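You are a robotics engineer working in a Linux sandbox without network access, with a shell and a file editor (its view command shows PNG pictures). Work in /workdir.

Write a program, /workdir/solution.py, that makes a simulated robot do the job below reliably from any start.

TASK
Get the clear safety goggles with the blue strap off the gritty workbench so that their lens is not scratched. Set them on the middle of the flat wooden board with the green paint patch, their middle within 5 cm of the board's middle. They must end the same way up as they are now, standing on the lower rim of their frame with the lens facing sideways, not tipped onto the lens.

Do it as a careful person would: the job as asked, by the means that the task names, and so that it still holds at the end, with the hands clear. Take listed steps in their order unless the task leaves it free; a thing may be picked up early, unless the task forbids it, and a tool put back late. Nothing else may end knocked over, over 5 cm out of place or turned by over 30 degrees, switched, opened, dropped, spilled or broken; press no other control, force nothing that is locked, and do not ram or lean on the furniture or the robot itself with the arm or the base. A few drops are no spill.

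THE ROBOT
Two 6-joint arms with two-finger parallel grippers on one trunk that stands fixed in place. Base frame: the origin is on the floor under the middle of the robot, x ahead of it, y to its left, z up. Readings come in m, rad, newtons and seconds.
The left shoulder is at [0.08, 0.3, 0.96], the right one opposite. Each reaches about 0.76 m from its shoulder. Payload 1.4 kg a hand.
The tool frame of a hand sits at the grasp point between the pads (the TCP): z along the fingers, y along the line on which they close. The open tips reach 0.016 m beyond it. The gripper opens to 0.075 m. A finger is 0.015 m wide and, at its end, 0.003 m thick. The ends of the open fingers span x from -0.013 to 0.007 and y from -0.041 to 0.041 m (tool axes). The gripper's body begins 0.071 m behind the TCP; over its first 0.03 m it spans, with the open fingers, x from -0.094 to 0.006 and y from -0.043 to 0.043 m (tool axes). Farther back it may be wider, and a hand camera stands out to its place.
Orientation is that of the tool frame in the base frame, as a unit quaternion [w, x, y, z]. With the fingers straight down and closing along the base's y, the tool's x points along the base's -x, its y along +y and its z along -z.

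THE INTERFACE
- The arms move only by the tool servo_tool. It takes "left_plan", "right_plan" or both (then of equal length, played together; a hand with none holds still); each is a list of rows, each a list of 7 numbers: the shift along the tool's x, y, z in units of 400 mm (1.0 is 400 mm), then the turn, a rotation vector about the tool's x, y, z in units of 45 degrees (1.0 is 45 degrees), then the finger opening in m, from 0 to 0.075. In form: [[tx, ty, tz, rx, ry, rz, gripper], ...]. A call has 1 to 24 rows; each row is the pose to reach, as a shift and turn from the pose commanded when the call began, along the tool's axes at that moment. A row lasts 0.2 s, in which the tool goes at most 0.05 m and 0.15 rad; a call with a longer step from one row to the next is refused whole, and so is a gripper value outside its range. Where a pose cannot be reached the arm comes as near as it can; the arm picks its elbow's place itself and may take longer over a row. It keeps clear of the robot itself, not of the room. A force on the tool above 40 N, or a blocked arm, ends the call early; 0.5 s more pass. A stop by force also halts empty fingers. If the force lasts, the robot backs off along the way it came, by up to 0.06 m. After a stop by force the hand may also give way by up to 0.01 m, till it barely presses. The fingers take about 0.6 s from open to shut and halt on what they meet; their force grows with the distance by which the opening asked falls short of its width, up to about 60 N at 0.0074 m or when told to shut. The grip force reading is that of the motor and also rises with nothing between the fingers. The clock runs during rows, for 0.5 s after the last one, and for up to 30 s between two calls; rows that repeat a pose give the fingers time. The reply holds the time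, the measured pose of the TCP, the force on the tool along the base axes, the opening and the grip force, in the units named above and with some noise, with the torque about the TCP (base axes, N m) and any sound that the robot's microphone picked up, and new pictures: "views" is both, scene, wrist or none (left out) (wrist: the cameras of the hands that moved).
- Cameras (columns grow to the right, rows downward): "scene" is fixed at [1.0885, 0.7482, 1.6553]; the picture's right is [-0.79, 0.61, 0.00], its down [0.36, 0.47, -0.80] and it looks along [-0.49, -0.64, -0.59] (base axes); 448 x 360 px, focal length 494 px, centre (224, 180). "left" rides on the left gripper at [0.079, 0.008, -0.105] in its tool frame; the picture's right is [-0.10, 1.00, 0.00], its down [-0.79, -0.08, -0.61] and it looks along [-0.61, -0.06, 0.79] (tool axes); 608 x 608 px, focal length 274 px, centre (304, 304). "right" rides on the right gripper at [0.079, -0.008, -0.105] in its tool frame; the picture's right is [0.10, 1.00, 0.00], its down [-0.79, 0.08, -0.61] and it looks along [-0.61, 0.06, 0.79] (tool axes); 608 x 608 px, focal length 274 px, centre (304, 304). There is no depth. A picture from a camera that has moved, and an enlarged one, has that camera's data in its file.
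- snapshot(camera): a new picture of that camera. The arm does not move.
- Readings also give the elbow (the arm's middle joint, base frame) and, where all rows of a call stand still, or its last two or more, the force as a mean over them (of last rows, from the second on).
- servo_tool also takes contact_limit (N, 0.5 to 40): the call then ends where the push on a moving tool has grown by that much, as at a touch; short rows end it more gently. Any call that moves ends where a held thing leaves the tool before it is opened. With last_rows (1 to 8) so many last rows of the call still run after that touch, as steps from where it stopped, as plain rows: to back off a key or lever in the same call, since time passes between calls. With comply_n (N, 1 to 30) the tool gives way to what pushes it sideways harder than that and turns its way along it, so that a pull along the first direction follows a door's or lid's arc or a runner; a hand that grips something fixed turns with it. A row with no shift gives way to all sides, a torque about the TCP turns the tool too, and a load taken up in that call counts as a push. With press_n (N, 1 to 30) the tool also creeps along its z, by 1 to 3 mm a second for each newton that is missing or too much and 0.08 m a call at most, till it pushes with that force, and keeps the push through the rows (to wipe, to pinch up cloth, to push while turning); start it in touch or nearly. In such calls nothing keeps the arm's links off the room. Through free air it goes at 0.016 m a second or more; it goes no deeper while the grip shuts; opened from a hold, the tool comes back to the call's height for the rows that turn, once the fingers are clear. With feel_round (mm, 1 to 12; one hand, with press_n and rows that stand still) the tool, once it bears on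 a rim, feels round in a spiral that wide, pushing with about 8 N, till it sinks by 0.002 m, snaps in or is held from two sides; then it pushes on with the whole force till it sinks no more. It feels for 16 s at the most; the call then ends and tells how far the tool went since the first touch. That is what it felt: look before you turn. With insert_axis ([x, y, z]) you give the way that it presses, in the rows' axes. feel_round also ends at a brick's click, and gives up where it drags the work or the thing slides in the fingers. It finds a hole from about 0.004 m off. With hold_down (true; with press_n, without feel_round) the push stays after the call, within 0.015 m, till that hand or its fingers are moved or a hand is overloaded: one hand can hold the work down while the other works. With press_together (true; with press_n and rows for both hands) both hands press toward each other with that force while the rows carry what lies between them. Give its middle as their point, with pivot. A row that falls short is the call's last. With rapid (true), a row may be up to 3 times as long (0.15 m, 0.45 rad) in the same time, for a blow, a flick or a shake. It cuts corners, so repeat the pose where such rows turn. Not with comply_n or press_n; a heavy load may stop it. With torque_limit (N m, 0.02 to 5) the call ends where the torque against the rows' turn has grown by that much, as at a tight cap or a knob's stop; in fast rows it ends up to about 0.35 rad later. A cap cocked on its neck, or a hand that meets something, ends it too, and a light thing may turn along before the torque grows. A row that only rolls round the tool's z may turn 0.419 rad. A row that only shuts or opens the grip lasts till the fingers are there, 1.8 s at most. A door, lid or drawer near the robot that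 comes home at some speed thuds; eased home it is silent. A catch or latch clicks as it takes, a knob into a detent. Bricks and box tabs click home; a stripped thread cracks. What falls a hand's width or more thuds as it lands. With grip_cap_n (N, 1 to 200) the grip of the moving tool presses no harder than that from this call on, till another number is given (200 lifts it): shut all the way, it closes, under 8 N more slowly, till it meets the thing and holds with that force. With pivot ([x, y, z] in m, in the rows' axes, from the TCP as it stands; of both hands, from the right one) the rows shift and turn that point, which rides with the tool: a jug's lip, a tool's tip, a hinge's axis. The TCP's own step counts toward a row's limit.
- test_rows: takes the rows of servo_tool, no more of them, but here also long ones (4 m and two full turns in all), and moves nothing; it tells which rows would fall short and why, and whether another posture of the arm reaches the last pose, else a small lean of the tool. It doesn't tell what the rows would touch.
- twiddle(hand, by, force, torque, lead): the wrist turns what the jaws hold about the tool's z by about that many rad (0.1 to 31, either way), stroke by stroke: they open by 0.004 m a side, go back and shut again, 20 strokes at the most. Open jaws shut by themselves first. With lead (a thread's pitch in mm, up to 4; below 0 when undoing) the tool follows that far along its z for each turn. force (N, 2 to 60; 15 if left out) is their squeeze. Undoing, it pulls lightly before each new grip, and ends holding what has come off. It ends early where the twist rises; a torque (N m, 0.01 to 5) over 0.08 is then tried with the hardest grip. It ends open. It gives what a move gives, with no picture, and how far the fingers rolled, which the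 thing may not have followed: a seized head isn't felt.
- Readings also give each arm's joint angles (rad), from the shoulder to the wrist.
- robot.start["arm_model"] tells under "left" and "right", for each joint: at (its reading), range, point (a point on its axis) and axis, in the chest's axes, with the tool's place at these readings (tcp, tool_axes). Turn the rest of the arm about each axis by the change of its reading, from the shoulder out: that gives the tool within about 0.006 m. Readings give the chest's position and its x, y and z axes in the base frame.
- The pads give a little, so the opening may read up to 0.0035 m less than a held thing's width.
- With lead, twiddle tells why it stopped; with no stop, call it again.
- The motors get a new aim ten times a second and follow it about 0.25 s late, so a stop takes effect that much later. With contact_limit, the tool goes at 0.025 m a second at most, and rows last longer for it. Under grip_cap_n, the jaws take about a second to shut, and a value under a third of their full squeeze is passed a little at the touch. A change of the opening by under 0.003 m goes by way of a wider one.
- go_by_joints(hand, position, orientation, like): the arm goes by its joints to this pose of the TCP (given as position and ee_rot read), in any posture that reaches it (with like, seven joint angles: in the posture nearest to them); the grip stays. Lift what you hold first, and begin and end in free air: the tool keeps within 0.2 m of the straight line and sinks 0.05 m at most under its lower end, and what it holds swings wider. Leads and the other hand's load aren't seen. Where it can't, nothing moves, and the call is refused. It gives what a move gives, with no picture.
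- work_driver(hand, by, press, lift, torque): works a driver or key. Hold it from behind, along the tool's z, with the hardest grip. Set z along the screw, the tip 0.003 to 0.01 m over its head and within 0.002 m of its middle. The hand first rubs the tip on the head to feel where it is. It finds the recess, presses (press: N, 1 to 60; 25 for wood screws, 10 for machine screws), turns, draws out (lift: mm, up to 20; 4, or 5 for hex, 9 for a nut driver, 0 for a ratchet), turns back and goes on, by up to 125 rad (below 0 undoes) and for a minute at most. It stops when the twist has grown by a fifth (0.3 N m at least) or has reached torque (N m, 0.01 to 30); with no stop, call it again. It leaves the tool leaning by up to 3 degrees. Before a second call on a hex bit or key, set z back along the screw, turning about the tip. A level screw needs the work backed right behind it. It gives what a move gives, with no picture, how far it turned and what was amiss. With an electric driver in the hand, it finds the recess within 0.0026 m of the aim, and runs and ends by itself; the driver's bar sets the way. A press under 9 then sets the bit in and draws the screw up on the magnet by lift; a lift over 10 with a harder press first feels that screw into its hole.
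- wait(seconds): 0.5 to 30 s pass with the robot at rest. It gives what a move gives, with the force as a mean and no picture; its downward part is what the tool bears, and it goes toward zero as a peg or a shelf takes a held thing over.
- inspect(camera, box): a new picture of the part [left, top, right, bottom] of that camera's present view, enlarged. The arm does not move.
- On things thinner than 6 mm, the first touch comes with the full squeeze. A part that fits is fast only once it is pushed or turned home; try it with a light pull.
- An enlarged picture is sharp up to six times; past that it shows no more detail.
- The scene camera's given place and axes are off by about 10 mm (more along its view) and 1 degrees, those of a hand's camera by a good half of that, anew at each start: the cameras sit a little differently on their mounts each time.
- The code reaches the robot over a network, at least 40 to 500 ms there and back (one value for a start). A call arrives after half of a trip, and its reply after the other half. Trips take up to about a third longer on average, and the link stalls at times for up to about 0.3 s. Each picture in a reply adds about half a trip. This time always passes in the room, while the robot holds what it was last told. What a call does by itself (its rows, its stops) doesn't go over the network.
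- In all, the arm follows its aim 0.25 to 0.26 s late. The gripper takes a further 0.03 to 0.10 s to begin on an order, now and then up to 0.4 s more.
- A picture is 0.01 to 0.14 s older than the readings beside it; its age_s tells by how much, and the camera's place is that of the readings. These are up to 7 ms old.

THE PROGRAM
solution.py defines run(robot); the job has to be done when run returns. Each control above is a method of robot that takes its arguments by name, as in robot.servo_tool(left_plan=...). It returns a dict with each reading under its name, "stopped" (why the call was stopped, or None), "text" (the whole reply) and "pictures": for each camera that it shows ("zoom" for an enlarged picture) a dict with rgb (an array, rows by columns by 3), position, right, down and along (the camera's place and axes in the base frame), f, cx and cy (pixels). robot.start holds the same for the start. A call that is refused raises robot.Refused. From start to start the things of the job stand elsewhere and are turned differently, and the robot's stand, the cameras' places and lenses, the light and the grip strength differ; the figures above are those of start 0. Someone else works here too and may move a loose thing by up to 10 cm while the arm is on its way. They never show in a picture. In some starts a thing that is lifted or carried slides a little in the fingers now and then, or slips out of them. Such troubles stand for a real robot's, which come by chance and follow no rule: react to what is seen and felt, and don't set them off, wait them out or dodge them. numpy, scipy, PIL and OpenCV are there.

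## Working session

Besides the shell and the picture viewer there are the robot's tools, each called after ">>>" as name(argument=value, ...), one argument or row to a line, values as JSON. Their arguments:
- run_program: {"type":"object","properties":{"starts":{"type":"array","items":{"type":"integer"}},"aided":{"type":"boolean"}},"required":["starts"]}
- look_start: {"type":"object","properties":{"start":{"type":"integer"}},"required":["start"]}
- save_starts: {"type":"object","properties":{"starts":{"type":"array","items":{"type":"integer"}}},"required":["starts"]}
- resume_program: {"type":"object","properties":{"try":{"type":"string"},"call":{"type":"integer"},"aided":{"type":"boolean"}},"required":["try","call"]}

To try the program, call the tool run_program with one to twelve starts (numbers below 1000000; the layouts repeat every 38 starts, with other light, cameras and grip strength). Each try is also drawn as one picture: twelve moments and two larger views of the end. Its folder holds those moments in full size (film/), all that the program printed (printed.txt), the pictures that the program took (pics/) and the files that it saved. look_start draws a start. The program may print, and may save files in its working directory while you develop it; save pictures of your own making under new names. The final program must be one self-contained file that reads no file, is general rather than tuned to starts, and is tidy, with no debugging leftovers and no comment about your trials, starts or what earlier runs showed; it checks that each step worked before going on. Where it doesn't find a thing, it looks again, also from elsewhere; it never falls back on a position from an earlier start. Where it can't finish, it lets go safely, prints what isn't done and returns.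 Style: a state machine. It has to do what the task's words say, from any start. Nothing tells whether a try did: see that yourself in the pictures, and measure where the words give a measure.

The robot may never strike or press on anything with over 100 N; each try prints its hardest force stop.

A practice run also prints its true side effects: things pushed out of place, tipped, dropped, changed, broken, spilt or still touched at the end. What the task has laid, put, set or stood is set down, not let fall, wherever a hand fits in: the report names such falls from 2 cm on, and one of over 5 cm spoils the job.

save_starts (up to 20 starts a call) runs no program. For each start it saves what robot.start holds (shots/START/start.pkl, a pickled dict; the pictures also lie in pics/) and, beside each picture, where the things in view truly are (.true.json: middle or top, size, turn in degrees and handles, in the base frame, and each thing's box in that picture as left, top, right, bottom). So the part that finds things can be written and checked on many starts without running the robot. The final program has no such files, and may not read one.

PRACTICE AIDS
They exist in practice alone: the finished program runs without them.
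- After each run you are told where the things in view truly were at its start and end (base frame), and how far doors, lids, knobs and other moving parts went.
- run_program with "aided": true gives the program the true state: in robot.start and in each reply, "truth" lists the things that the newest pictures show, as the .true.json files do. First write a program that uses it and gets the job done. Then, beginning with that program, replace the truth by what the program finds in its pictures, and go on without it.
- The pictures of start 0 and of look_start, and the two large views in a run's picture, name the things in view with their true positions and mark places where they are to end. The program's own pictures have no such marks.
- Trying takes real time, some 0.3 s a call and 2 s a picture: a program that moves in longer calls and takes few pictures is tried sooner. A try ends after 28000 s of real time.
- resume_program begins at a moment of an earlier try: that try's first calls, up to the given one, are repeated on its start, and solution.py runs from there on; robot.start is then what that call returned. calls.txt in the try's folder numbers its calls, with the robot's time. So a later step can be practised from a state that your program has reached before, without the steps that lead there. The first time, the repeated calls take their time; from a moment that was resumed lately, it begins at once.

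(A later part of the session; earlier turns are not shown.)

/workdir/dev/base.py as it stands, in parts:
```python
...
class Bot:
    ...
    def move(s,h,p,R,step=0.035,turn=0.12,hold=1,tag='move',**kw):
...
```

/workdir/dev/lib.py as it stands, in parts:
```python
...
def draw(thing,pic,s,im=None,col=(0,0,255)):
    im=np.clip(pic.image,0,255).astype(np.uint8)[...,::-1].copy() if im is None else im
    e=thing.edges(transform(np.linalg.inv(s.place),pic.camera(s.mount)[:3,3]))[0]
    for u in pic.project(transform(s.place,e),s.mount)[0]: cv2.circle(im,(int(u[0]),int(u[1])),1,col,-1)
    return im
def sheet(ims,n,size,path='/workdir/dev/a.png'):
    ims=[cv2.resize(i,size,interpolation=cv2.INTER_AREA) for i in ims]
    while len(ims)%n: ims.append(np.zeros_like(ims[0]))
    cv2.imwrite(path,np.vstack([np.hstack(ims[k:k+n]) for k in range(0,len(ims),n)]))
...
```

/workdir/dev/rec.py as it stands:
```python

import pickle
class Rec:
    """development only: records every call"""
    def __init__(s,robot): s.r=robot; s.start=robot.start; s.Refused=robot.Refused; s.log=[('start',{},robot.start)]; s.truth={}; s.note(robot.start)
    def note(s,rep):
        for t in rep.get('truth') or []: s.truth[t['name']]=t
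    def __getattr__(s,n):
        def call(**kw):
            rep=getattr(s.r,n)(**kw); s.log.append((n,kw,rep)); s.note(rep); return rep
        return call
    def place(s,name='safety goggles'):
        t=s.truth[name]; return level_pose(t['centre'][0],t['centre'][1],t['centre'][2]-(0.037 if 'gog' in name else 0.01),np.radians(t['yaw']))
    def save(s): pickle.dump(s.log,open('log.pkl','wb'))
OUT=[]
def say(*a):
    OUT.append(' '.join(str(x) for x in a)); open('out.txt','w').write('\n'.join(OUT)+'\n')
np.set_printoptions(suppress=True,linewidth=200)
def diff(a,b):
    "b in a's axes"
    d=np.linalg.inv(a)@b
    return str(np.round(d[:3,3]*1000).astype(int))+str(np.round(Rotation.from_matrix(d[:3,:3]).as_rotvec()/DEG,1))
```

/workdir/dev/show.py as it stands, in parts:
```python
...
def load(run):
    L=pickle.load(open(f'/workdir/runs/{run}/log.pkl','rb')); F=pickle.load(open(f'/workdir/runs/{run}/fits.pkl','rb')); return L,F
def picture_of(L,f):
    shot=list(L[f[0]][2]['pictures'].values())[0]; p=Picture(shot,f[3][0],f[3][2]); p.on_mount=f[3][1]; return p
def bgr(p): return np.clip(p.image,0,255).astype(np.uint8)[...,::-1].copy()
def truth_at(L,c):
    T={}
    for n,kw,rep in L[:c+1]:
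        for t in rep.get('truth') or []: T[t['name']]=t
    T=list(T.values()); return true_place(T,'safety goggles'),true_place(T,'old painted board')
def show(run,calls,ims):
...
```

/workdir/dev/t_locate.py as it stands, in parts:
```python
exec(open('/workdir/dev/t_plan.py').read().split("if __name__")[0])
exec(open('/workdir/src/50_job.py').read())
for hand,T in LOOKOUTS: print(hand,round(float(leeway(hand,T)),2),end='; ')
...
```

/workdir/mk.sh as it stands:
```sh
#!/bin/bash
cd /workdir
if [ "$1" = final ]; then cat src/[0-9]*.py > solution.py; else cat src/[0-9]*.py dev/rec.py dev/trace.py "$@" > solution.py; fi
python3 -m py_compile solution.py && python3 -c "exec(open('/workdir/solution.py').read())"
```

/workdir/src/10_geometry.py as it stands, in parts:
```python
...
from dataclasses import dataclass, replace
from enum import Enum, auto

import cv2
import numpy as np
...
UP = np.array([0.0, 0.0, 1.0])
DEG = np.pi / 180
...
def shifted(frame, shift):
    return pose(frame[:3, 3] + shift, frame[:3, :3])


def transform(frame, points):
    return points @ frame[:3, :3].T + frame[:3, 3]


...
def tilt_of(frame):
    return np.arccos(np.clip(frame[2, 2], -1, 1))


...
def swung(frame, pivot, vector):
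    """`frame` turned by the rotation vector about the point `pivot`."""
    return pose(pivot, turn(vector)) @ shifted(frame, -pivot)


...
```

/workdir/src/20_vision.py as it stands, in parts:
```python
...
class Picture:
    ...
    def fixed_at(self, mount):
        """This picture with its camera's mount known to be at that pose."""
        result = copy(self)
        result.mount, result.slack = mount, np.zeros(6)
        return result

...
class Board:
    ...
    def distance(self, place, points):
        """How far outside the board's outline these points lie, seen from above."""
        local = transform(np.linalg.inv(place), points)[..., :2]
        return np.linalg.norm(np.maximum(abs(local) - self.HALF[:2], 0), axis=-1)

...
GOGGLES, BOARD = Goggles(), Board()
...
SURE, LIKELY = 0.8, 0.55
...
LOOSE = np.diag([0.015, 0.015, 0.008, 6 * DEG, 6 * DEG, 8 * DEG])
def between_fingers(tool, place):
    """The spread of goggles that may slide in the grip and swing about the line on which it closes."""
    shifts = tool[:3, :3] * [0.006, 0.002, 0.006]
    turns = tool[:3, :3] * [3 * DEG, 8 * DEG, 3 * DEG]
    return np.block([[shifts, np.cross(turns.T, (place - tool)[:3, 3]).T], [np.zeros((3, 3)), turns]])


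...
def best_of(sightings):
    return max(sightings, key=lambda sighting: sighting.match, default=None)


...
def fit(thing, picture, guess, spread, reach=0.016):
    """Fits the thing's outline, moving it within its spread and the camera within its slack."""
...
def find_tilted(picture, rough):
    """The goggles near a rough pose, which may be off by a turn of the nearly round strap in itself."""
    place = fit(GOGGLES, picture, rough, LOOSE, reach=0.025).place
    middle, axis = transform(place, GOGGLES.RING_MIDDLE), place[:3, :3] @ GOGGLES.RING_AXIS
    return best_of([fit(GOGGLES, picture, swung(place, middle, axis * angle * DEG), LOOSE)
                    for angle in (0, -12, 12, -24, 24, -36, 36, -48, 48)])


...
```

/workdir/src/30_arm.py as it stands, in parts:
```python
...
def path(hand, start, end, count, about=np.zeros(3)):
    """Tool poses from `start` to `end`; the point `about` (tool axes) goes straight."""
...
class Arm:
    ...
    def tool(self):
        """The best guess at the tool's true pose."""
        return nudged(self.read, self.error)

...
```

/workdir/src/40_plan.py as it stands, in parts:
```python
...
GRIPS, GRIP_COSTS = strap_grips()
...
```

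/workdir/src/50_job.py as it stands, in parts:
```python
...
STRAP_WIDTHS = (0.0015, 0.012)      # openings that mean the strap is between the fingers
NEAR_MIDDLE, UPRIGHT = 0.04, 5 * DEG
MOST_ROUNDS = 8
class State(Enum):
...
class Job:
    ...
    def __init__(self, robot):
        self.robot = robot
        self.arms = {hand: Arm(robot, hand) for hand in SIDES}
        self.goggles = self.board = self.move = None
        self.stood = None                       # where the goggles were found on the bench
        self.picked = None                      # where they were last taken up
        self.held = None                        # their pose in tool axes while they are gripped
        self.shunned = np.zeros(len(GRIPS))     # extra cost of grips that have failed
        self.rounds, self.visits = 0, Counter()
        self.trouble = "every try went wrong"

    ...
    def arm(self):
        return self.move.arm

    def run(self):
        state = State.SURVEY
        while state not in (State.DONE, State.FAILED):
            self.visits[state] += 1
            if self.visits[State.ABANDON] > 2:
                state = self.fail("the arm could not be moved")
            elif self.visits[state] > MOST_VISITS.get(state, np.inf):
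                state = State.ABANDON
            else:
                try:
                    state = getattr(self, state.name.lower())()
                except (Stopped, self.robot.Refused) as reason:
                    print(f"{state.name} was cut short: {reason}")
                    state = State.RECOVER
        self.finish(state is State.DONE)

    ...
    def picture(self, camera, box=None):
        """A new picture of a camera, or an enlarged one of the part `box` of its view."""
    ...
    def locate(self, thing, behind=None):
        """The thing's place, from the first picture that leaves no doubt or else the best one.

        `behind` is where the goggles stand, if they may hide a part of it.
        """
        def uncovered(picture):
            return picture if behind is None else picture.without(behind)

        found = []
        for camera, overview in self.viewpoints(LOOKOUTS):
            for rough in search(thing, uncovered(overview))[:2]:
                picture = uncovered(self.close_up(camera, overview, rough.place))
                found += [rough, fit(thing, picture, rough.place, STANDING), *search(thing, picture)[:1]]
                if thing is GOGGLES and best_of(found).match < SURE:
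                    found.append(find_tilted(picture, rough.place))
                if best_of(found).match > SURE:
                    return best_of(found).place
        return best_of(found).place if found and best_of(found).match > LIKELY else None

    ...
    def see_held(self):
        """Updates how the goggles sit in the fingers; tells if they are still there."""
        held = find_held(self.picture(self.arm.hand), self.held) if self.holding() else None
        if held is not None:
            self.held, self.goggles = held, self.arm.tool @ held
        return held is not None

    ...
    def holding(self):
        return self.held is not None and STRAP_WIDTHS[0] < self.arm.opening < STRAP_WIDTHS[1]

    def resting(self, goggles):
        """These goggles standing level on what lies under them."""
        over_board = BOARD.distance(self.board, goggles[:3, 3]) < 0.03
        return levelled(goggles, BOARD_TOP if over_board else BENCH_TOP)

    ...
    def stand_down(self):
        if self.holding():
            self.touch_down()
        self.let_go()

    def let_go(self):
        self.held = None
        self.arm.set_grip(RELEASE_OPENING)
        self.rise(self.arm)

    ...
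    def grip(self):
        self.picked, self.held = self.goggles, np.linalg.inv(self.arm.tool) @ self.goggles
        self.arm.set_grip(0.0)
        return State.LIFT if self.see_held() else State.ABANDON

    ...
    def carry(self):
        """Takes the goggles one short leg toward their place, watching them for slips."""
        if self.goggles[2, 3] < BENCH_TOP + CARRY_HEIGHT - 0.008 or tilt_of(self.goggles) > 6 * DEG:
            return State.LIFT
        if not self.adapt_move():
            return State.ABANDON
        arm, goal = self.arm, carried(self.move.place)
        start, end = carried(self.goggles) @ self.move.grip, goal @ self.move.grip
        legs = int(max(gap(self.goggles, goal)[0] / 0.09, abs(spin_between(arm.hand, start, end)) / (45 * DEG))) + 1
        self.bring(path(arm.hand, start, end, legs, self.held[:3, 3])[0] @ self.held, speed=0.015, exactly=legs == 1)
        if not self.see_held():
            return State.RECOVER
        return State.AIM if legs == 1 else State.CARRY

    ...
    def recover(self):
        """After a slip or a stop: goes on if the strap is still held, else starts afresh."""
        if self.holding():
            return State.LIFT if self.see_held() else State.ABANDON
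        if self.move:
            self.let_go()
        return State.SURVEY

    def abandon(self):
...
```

```bash
cd /workdir && cat dev/lib.py; cat > dev/t_held.py <<'EOF'
exec(open('/workdir/dev/show.py').read().split("if __name__")[0])
import time
ims=[]
for a in sys.argv[1:]:
    run,cs=a.split(':'); L,F=load(run)
    for c in map(int,cs.split(',')):
        f=[f for f in F if f[0]==c and f[1]=='find_held'][0]
        p=picture_of(L,f); held=f[2][1]; tool=p.mount; g,b=truth_at(L,c)
        found=[]; t0=time.time()
        for slide in (0,0.01,0.02):
            for angle in (0,-12,12,-24,24):
                guess=swung(shifted(tool@held,-slide*UP),tool[:3,3],tool[:3,1]*angle*DEG)
                s=fit(GOGGLES,p.fixed_at(tool),guess,between_fingers(tool,guess)); found.append(s)
                print(c,slide,angle,f"{s.agreement:.2f} {s.evidence:.2f}",np.round((s.place-g)[:3,3]*1000),round(tilt_of(s.place)/DEG),np.round((np.linalg.inv(s.relative)-np.linalg.inv(held))[:3,3]*1000))
        print(time.time()-t0)
        im=bgr(p); draw(GOGGLES,p,best_of(found),im,(0,0,255)); ims.append(im)
sheet(ims,3,(520,520))
EOF
python3 dev/t_held.py 012_start10:26,29
```

```text
import pickle, glob, os, json, time
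for _f in sorted(glob.glob('/workdir/src/[0-9]*.py')): exec(compile(open(_f).read(),_f,'exec'))
np.set_printoptions(suppress=True,linewidth=200)
def tool_of(rep,h):
    q=rep[h+'_ee_rot']; return pose(rep[h+'_position'],Rotation.from_quat([*q[1:],q[0]]).as_matrix())
def true_place(things,name):
    t=[x for x in things if x['name']==name]
    if not t: return None
    t=t[0]; return level_pose(t['centre'][0],t['centre'][1],t['centre'][2]-(0.037 if 'gog' in name else 0.01),np.radians(t['yaw']))
def draw(thing,pic,s,im=None,col=(0,0,255)):
    im=np.clip(pic.image,0,255).astype(np.uint8)[...,::-1].copy() if im is None else im
    e=thing.edges(transform(np.linalg.inv(s.place),pic.camera(s.mount)[:3,3]))[0]
    for u in pic.project(transform(s.place,e),s.mount)[0]: cv2.circle(im,(int(u[0]),int(u[1])),1,col,-1)
    return im
def sheet(ims,n,size,path='/workdir/dev/a.png'):
    ims=[cv2.resize(i,size,interpolation=cv2.INTER_AREA) for i in ims]
    while len(ims)%n: ims.append(np.zeros_like(ims[0]))
    cv2.imwrite(path,np.vstack([np.hstack(ims[k:k+n]) for k in range(0,len(ims),n)]))
def scene_pic(shot): return Picture(shot,pose(shot['position']),[0.008]*3+[0.7*DEG]*3)
FLAT=np.array([0.02,0.02,0.001,0.5*DEG,0.5*DEG,10*DEG])
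def err(a,b,mod=360):
    return np.round((a[:3,3]-b[:3,3])*1000,0), round((np.degrees(yaw_of(a)-yaw_of(b))+mod/2)%mod-mod/2,1)
26 0 0 0.54 1.00 [ 2.  2. 28.] 3 [2. 4. 8.]
26 0 -12 0.04 0.16 [ 8. 12. 33.] 12 [1. 1. 1.]
26 0 12 0.51 1.00 [ 3.  3. 36.] 12 [0. 0. 2.]
26 0 -24 0.03 0.07 [10. 16. 33.] 25 [1. 1. 1.]
26 0 24 0.56 1.00 [ 2.  0. 35.] 16 [0. 1. 4.]
26 0.01 0 1.00 1.00 [ 6. 13.  4.] 13 [ 1.  6. 22.]
26 0.01 -12 1.00 1.00 [ 6. 13.  3.] 13 [ 0.  6. 22.]
26 0.01 12 0.65 1.00 [ 2.  2. 24.] 8 [ 1.  1. 13.]
26 0.01 -24 0.08 0.27 [13. 19. 22.] 27 [ 2.  5. 12.]
26 0.01 24 0.30 0.66 [-3. -8. 31.] 29 [ 1.  0. 13.]
26 0.02 0 1.00 1.00 [ 6. 14.  3.] 13 [ 1.  5. 24.]
26 0.02 -12 1.00 1.00 [ 6. 14.  3.] 13 [ 0.  5. 24.]
26 0.02 12 0.45 1.00 [ 0. -1. 16.] 11 [ 1.  1. 21.]
26 0.02 -24 1.00 1.00 [ 6. 14.  2.] 13 [ 0.  4. 24.]
26 0.02 24 0.30 0.67 [ -3. -10.  20.] 25 [ 0.  1. 23.]
0.7324886322021484
29 0 0 0.18 0.16 [ 4.  0. 24.] 2 [0. 1. 3.]
29 0 -12 0.39 0.33 [ 6.  5. 22.] 13 [1. 2. 3.]
29 0 12 0.31 0.28 [ 0. -6. 27.] 13 [0. 0. 3.]
29 0 -24 0.21 0.43 [ 8. 10. 23.] 25 [1. 2. 2.]
29 0 24 0.22 0.29 [ -2. -10.  32.] 23 [ 0. -0.  1.]
29 0.01 0 0.99 0.68 [ 3. -1.  9.] 6 [ 2.  3. 17.]
29 0.01 -12 0.99 0.70 [4. 1. 8.] 7 [ 1.  2. 18.]
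29 0.01 12 0.44 0.40 [-0. -7. 19.] 10 [ 0.  1. 11.]
29 0.01 -24 0.18 0.48 [10. 14. 12.] 25 [ 2.  3. 13.]
29 0.01 24 0.24 0.35 [ -5. -16.  21.] 27 [-0. -0. 13.]
29 0.02 0 0.98 0.71 [6. 5. 6.] 8 [ 0. -0. 20.]
29 0.02 -12 0.96 0.72 [7. 7. 5.] 9 [-0. -1. 20.]
29 0.02 12 0.94 0.62 [-0. -5.  4.] 5 [ 0.  0. 23.]
29 0.02 -24 0.19 0.51 [12. 17.  4.] 24 [ 1.  2. 22.]
29 0.02 24 0.41 0.46 [ -3. -15.  17.] 21 [-0.  0. 17.]
0.8487553596496582
```

```bash
cd /workdir && cat > dev/t_held2.py <<'EOF'
exec(open('/workdir/dev/show.py').read().split("if __name__")[0])
for run in sys.argv[1:]:
    run=os.path.basename(run)
    try: L,F=load(run)
    except Exception as e: continue
    out=[]
    for f in F:
        if f[1]!='find_held': continue
        c=f[0]; p=picture_of(L,f); held=f[2][1]; tool=p.mount
        guess=tool@held
        s=fit(GOGGLES,p.fixed_at(tool),guess,between_fingers(tool,guess))
        out.append(f"{c}:{s.agreement:.2f}/{s.evidence:.1f}")
    print(run,' '.join(out))
EOF
python3 dev/t_held2.py runs/00[89]* runs/01*
```

```text
008_start1 
008_start17 
008_start2 
008_start6 
011_start0 24:1.00/1.0 28:1.00/1.0 31:0.99/1.0 38:1.00/1.0 56:0.97/1.0 60:0.99/1.0 62:1.00/1.0 64:1.00/1.0 66:1.00/1.0 69:1.00/1.0 75:1.00/1.0
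011_start10 16:0.99/0.7 20:0.99/0.7 22:0.99/0.7 24:0.91/0.7 26:0.93/0.7 28:0.92/0.7 32:0.93/0.7 36:0.94/0.7 40:0.93/0.7 44:0.93/0.7 46:0.93/0.7 49:0.92/0.7 53:0.93/0.7 55:0.92/0.7 57:0.91/0.7 82:0.99/0.6 86:0.99/0.7 88:0.99/0.6 90:0.97/0.7 92:0.95/0.7 94:0.86/0.8 98:0.84/0.8 101:0.83/0.8 105:0.86/0.8 109:0.86/0.8 111:0.85/0.8 113:0.84/0.8 117:0.83/0.8 119:0.83/0.8 123:0.83/0.8 150:0.99/0.7 168:0.97/1.0 172:0.99/1.0 176:0.99/1.0 180:0.99/1.0 184:0.99/1.0 188:0.99/1.0 192:0.99/1.0 196:0.99/1.0 200:0.99/1.0 202:0.99/1.0 204:0.99/1.0 206:0.99/1.0 209:0.99/1.0 215:0.99/1.0 233:0.98/1.0 237:0.99/1.0 241:1.00/1.0 248:0.99/1.0 269:0.98/1.0 272:0.99/1.0 276:1.00/1.0 283:0.99/1.0 304:0.98/1.0 307:0.99/1.0 311:1.00/1.0 316:0.99/1.0 337:0.98/1.0 340:0.99/1.0 343:1.00/1.0 350:0.99/1.0
011_start17 17:0.97/1.0 20:0.99/1.0 22:1.00/1.0 24:1.00/1.0 26:1.00/1.0 29:0.99/1.0 34:0.99/1.0 38:0.99/1.0 43:0.98/1.0 49:0.99/1.0 53:0.99/1.0 58:0.99/1.0 63:0.99/1.0 69:1.00/1.0 74:0.99/1.0 79:0.99/1.0 100:0.97/1.0 103:0.99/1.0 105:0.99/1.0 107:0.99/1.0 111:0.99/1.0 117:0.98/1.0 123:0.99/1.0 128:0.99/1.0 133:0.99/1.0 138:0.99/1.0 144:0.99/1.0 149:0.99/1.0 154:0.99/1.0 160:0.99/1.0 166:0.99/1.0 193:1.00/1.0 197:1.00/1.0 199:1.00/1.0 201:1.00/1.0 203:1.00/1.0 205:1.00/1.0 208:1.00/1.0 212:1.00/1.0 216:1.00/1.0 220:1.00/1.0 224:1.00/1.0 230:1.00/1.0
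011_start6 21:0.99/1.0 24:0.99/1.0 26:0.99/1.0 28:0.99/1.0 33:0.99/1.0 39:0.99/1.0 57:1.00/1.0 61:0.99/1.0 63:1.00/1.0 65:1.00/1.0 67:1.00/1.0 69:1.00/1.0 73:1.00/1.0 75:1.00/1.0 77:1.00/1.0 81:1.00/1.0 83:1.00/1.0 85:1.00/1.0 89:1.00/1.0 91:1.00/1.0 93:1.00/1.0 122:0.97/1.0 126:0.99/1.0 128:0.99/1.0 130:0.99/1.0 132:1.00/1.0 136:1.00/1.0 140:1.00/1.0 142:1.00/1.0 145:1.00/1.0 149:1.00/1.0 152:1.00/1.0 154:1.00/1.0 158:1.00/1.0 160:1.00/1.0 162:1.00/1.0 187:0.99/1.0 191:1.00/1.0 193:1.00/1.0 195:0.99/1.0 197:1.00/1.0 201:1.00/1.0 203:0.99/1.0 205:0.99/1.0 209:0.99/1.0 211:0.99/1.0 213:1.00/1.0 217:0.99/1.0 219:0.99/1.0 221:1.00/1.0 246:1.00/1.0 249:1.00/1.0 251:1.00/1.0 253:0.99/1.0 255:1.00/1.0 259:1.00/1.0 263:1.00/1.0 265:1.00/1.0 267:1.00/1.0 271:1.00/1.0 273:1.00/1.0 275:1.00/1.0 279:1.00/1.0 281:1.00/1.0 283:1.00/1.0 313:1.00/1.0 316:1.00/1.0 318:1.00/1.0 320:1.00/1.0 322:1.00/1.0 324:0.99/1.0 328:0.99/1.0 330:0.99/1.0 332:1.00/1.0 336:1.00/1.0 338:1.00/1.0 340:1.00/1.0 344:1.00/1.0 346:0.99/1.0 348:0.99/1.0 373:0.99/1.0 377:0.99/1.0 381:0.99/1.0 388:0.99/1.0 411:0.98/1.0 415:1.00/1.0 417:1.00/1.0 419:1.00/1.0 421:1.00/1.0 424:1.00/1.0 429:1.00/1.0 436:1.00/1.0 440:1.00/1.0 444:1.00/1.0 446:1.00/1.0 453:1.00/1.0 457:1.00/1.0 461:1.00/1.0 465:1.00/1.0 472:1.00/1.0 476:1.00/1.0 479:1.00/1.0 483:1.00/1.0 489:1.00/1.0
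012_start10 16:0.99/0.7 20:0.99/0.7 22:0.99/0.7 24:0.99/0.7 26:0.54/1.0 29:0.18/0.2 30:0.19/0.2 46:0.99/0.7 50:0.99/0.7 52:0.99/0.7 54:0.99/0.6 58:0.99/0.6 63:0.99/0.6 87:0.99/1.0 91:1.00/1.0 93:1.00/1.0 95:1.00/1.0 97:0.99/1.0 99:0.99/1.0 104:0.99/1.0 110:1.00/1.0
012_start17 16:0.98/1.0 19:0.99/1.0 21:0.99/1.0 23:0.99/1.0 27:0.99/1.0 33:0.99/1.0 38:0.99/1.0
012_start36 18:1.00/1.0 21:1.00/1.0 23:1.00/1.0 25:1.00/1.0 29:1.00/1.0 36:0.97/1.0
012_start6 20:0.99/1.0 23:0.99/1.0 25:0.99/1.0 27:1.00/1.0 30:0.99/1.0 34:0.99/1.0 41:0.99/1.0 59:1.00/1.0 63:0.99/1.0 65:0.99/1.0 67:0.98/1.0 70:1.00/1.0 74:1.00/1.0 80:1.00/1.0
```

```bash
cd /workdir && python3 - <<'EOF'
import re
def sub(path,old,new):
    s=open(path).read(); assert s.count(old)==1,(path,old,s.count(old)); open(path,'w').write(s.replace(old,new))
V='src/20_vision.py'; J='src/50_job.py'
sub(V,'''    found = []
    for angle in (0, -12, 12, -24, 24):
        guess = swung(tool @ held, tool[:3, 3], tool[:3, 1] * angle * DEG)
        found.append(fit(GOGGLES, picture.fixed_at(tool), guess, between_fingers(tool, guess)))
        if found[-1].agreement > 0.9 and found[-1].evidence > 0.4:
            return found[-1].relative
    return best_of(found).relative if best_of(found).agreement > LIKELY else None
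''','''    found = []
    for angle, slide in product((0, -12, 12, -24, 24), (0, 0.01, 0.02)):
        guess = swung(shifted(tool @ held, -slide * UP), tool[:3, 3], tool[:3, 1] * angle * DEG)
        sighting = fit(GOGGLES, picture.fixed_at(tool), guess, between_fingers(tool, guess))
        if sighting.agreement > 0.9 and sighting.evidence > 0.4:
            return sighting.relative
        if sighting.agreement > 0.72:
            found.append(sighting)
    return best_of(found).relative if found else None
''')
sub(V,'''    return best_of([fit(GOGGLES, picture, swung(place, middle, axis * angle * DEG), LOOSE)
                    for angle in (0, -12, 12, -24, 24, -36, 36, -48, 48)])
''','''    best = best_of([fit(GOGGLES, picture, swung(place, middle, axis * angle * DEG), LOOSE)
                    for angle in (0, -12, 12, -24, 24, -36, 36, -48, 48)])
    return replace(best, evidence=0.88 * best.evidence)
''')
sub(V,'''    """The goggles near a rough pose, which may be off by a turn of the nearly round strap in itself."""
''','''    """The goggles near a rough pose, which may be off by a turn of the nearly round strap in itself.

    With so much freedom a wrong pose matches more easily, so the sighting counts for less.
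    """
''')
sub('src/10_geometry.py','from enum import Enum, auto\n','from enum import Enum, auto\nfrom itertools import product\n')
sub(J,'''                    state = State.RECOVER
        self.finish''','''                    state = State.ABANDON if self.held is None else State.RECOVER
        self.finish''')
sub(J,'''        """After a slip or a stop: goes on if the strap is still held, else starts afresh."""
        if self.holding():
            return State.LIFT if self.see_held() else State.ABANDON
        if self.move:
            self.let_go()
        return State.SURVEY
''','''        """After a slip or a stop: goes on if the strap is still seen in the fingers, else starts afresh."""
        if self.see_held():
            return State.LIFT
        self.stand_down()
        return State.SURVEY
''')
sub(J,'''        """Takes the goggles one short leg toward their place, watching them for slips."""
''','''        """Takes the goggles one short leg toward their place, watching them for slips."""
        if self.barely_held() and BOARD.distance(self.board, self.goggles[:3, 3]) > GOGGLES.REACH + 0.01:
            self.move.place = self.resting(self.goggles)
            return State.LOWER
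''')
sub(J,'''    def resting(self, goggles):''','''    def barely_held(self):
        """Whether the strap has slid down to the fingertips."""
        return np.linalg.norm(transform(self.held, GOGGLES.line), axis=1).min() > DEEPEST_SLIDE

    def resting(self, goggles):''')
sub(J,'''NEAR_MIDDLE, UPRIGHT''','''DEEPEST_SLIDE = 0.017               # of the band's middle from the grasp point
NEAR_MIDDLE, UPRIGHT''')
EOF
cat > dev/t_depth.py <<'EOF'
exec(open('/workdir/dev/show.py').read().split("if __name__")[0])
print(np.round([np.linalg.norm(transform(np.linalg.inv(g),GOGGLES.line),axis=1).min()*1000 for g in GRIPS]).max())
for run in sys.argv[1:]:
    run=os.path.basename(run)
    try: L,F=load(run)
    except Exception as e: continue
    print(run,[round(np.linalg.norm(transform(f[4],GOGGLES.line),axis=1).min()*1000) for f in F if f[1]=='find_held' and f[4] is not None])
EOF
python3 dev/t_depth.py runs/01*
```

```text
11.0
011_start0 [5, 5, 4, 5, 7, 9, 9, 9, 9, 9, 9]
011_start10 [2, 2, 1, 2, 2, 2, 2, 1, 1, 1, 2, 1, 1, 1, 2, 2, 2, 2, 2, 3, 2, 3, 2, 3, 3, 3, 3, 3, 3, 3, 3, 3, 7, 5, 6, 8, 7, 6, 7, 6, 7, 6, 6, 6, 6, 10, 11, 11, 11, 11, 11, 11, 11, 10, 10, 10, 10, 10, 10, 9, 10]
011_start17 [6, 8, 8, 10, 10, 10, 10, 10, 10, 10, 11, 10, 11, 11, 13, 12, 4, 4, 4, 4, 4, 4, 5, 4, 5, 4, 4, 5, 4, 5, 5, 8, 8, 8, 8, 9, 8, 8, 8, 8, 8, 8, 8]
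011_start6 [7, 6, 7, 6, 7, 7, 8, 7, 6, 6, 6, 6, 6, 6, 6, 6, 6, 6, 6, 6, 6, 8, 8, 8, 8, 9, 9, 9, 9, 9, 9, 9, 9, 8, 9, 9, 11, 11, 11, 11, 11, 11, 11, 11, 10, 11, 11, 11, 11, 11, 3, 3, 2, 2, 2, 2, 2, 2, 2, 2, 2, 2, 2, 2, 2, 1, 2, 2, 2, 1, 1, 1, 1, 2, 2, 2, 2, 2, 2, 1, 7, 8, 7, 8, 6, 9, 9, 9, 8, 8, 9, 8, 9, 9, 8, 8, 8, 9, 8, 8, 8, 9, 9, 8]
012_start10 [1, 1, 1, 2, 4, 2, 2, 2, 2, 2, 2, 9, 9, 9, 9, 9, 9, 9, 9]
012_start17 [6, 11, 11, 12, 11, 11, 12]
012_start36 [8, 8, 8, 8, 8, 9]
012_start6 [8, 8, 10, 10, 10, 10, 10, 7, 6, 6, 5, 6, 5, 5]
```

```bash
cd /workdir && python3 - <<'EOF'
def sub(path,old,new):
    s=open(path).read(); assert s.count(old)==1,(path,old,s.count(old)); open(path,'w').write(s.replace(old,new))
J='src/50_job.py'
sub(J,'''        return np.linalg.norm(transform(self.held, GOGGLES.line), axis=1).min() > DEEPEST_SLIDE
''','''        now, at_first = (np.linalg.norm(transform(held, GOGGLES.line), axis=1).min()
                         for held in (self.held, self.gripped))
        return now > max(DEEPEST_SLIDE, at_first + 0.006)
''')
sub(J,'''        self.held = None                        # their pose in tool axes while they are gripped
''','''        self.held = self.gripped = None         # their pose in tool axes, now and when the fingers shut
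''')
sub(J,'''        self.picked, self.held = self.goggles, np.linalg.inv(self.arm.tool) @ self.goggles
''','''        self.picked = self.goggles
        self.held = self.gripped = np.linalg.inv(self.arm.tool) @ self.goggles
''')
EOF
./mk.sh && echo ok
```

```text
ok
```

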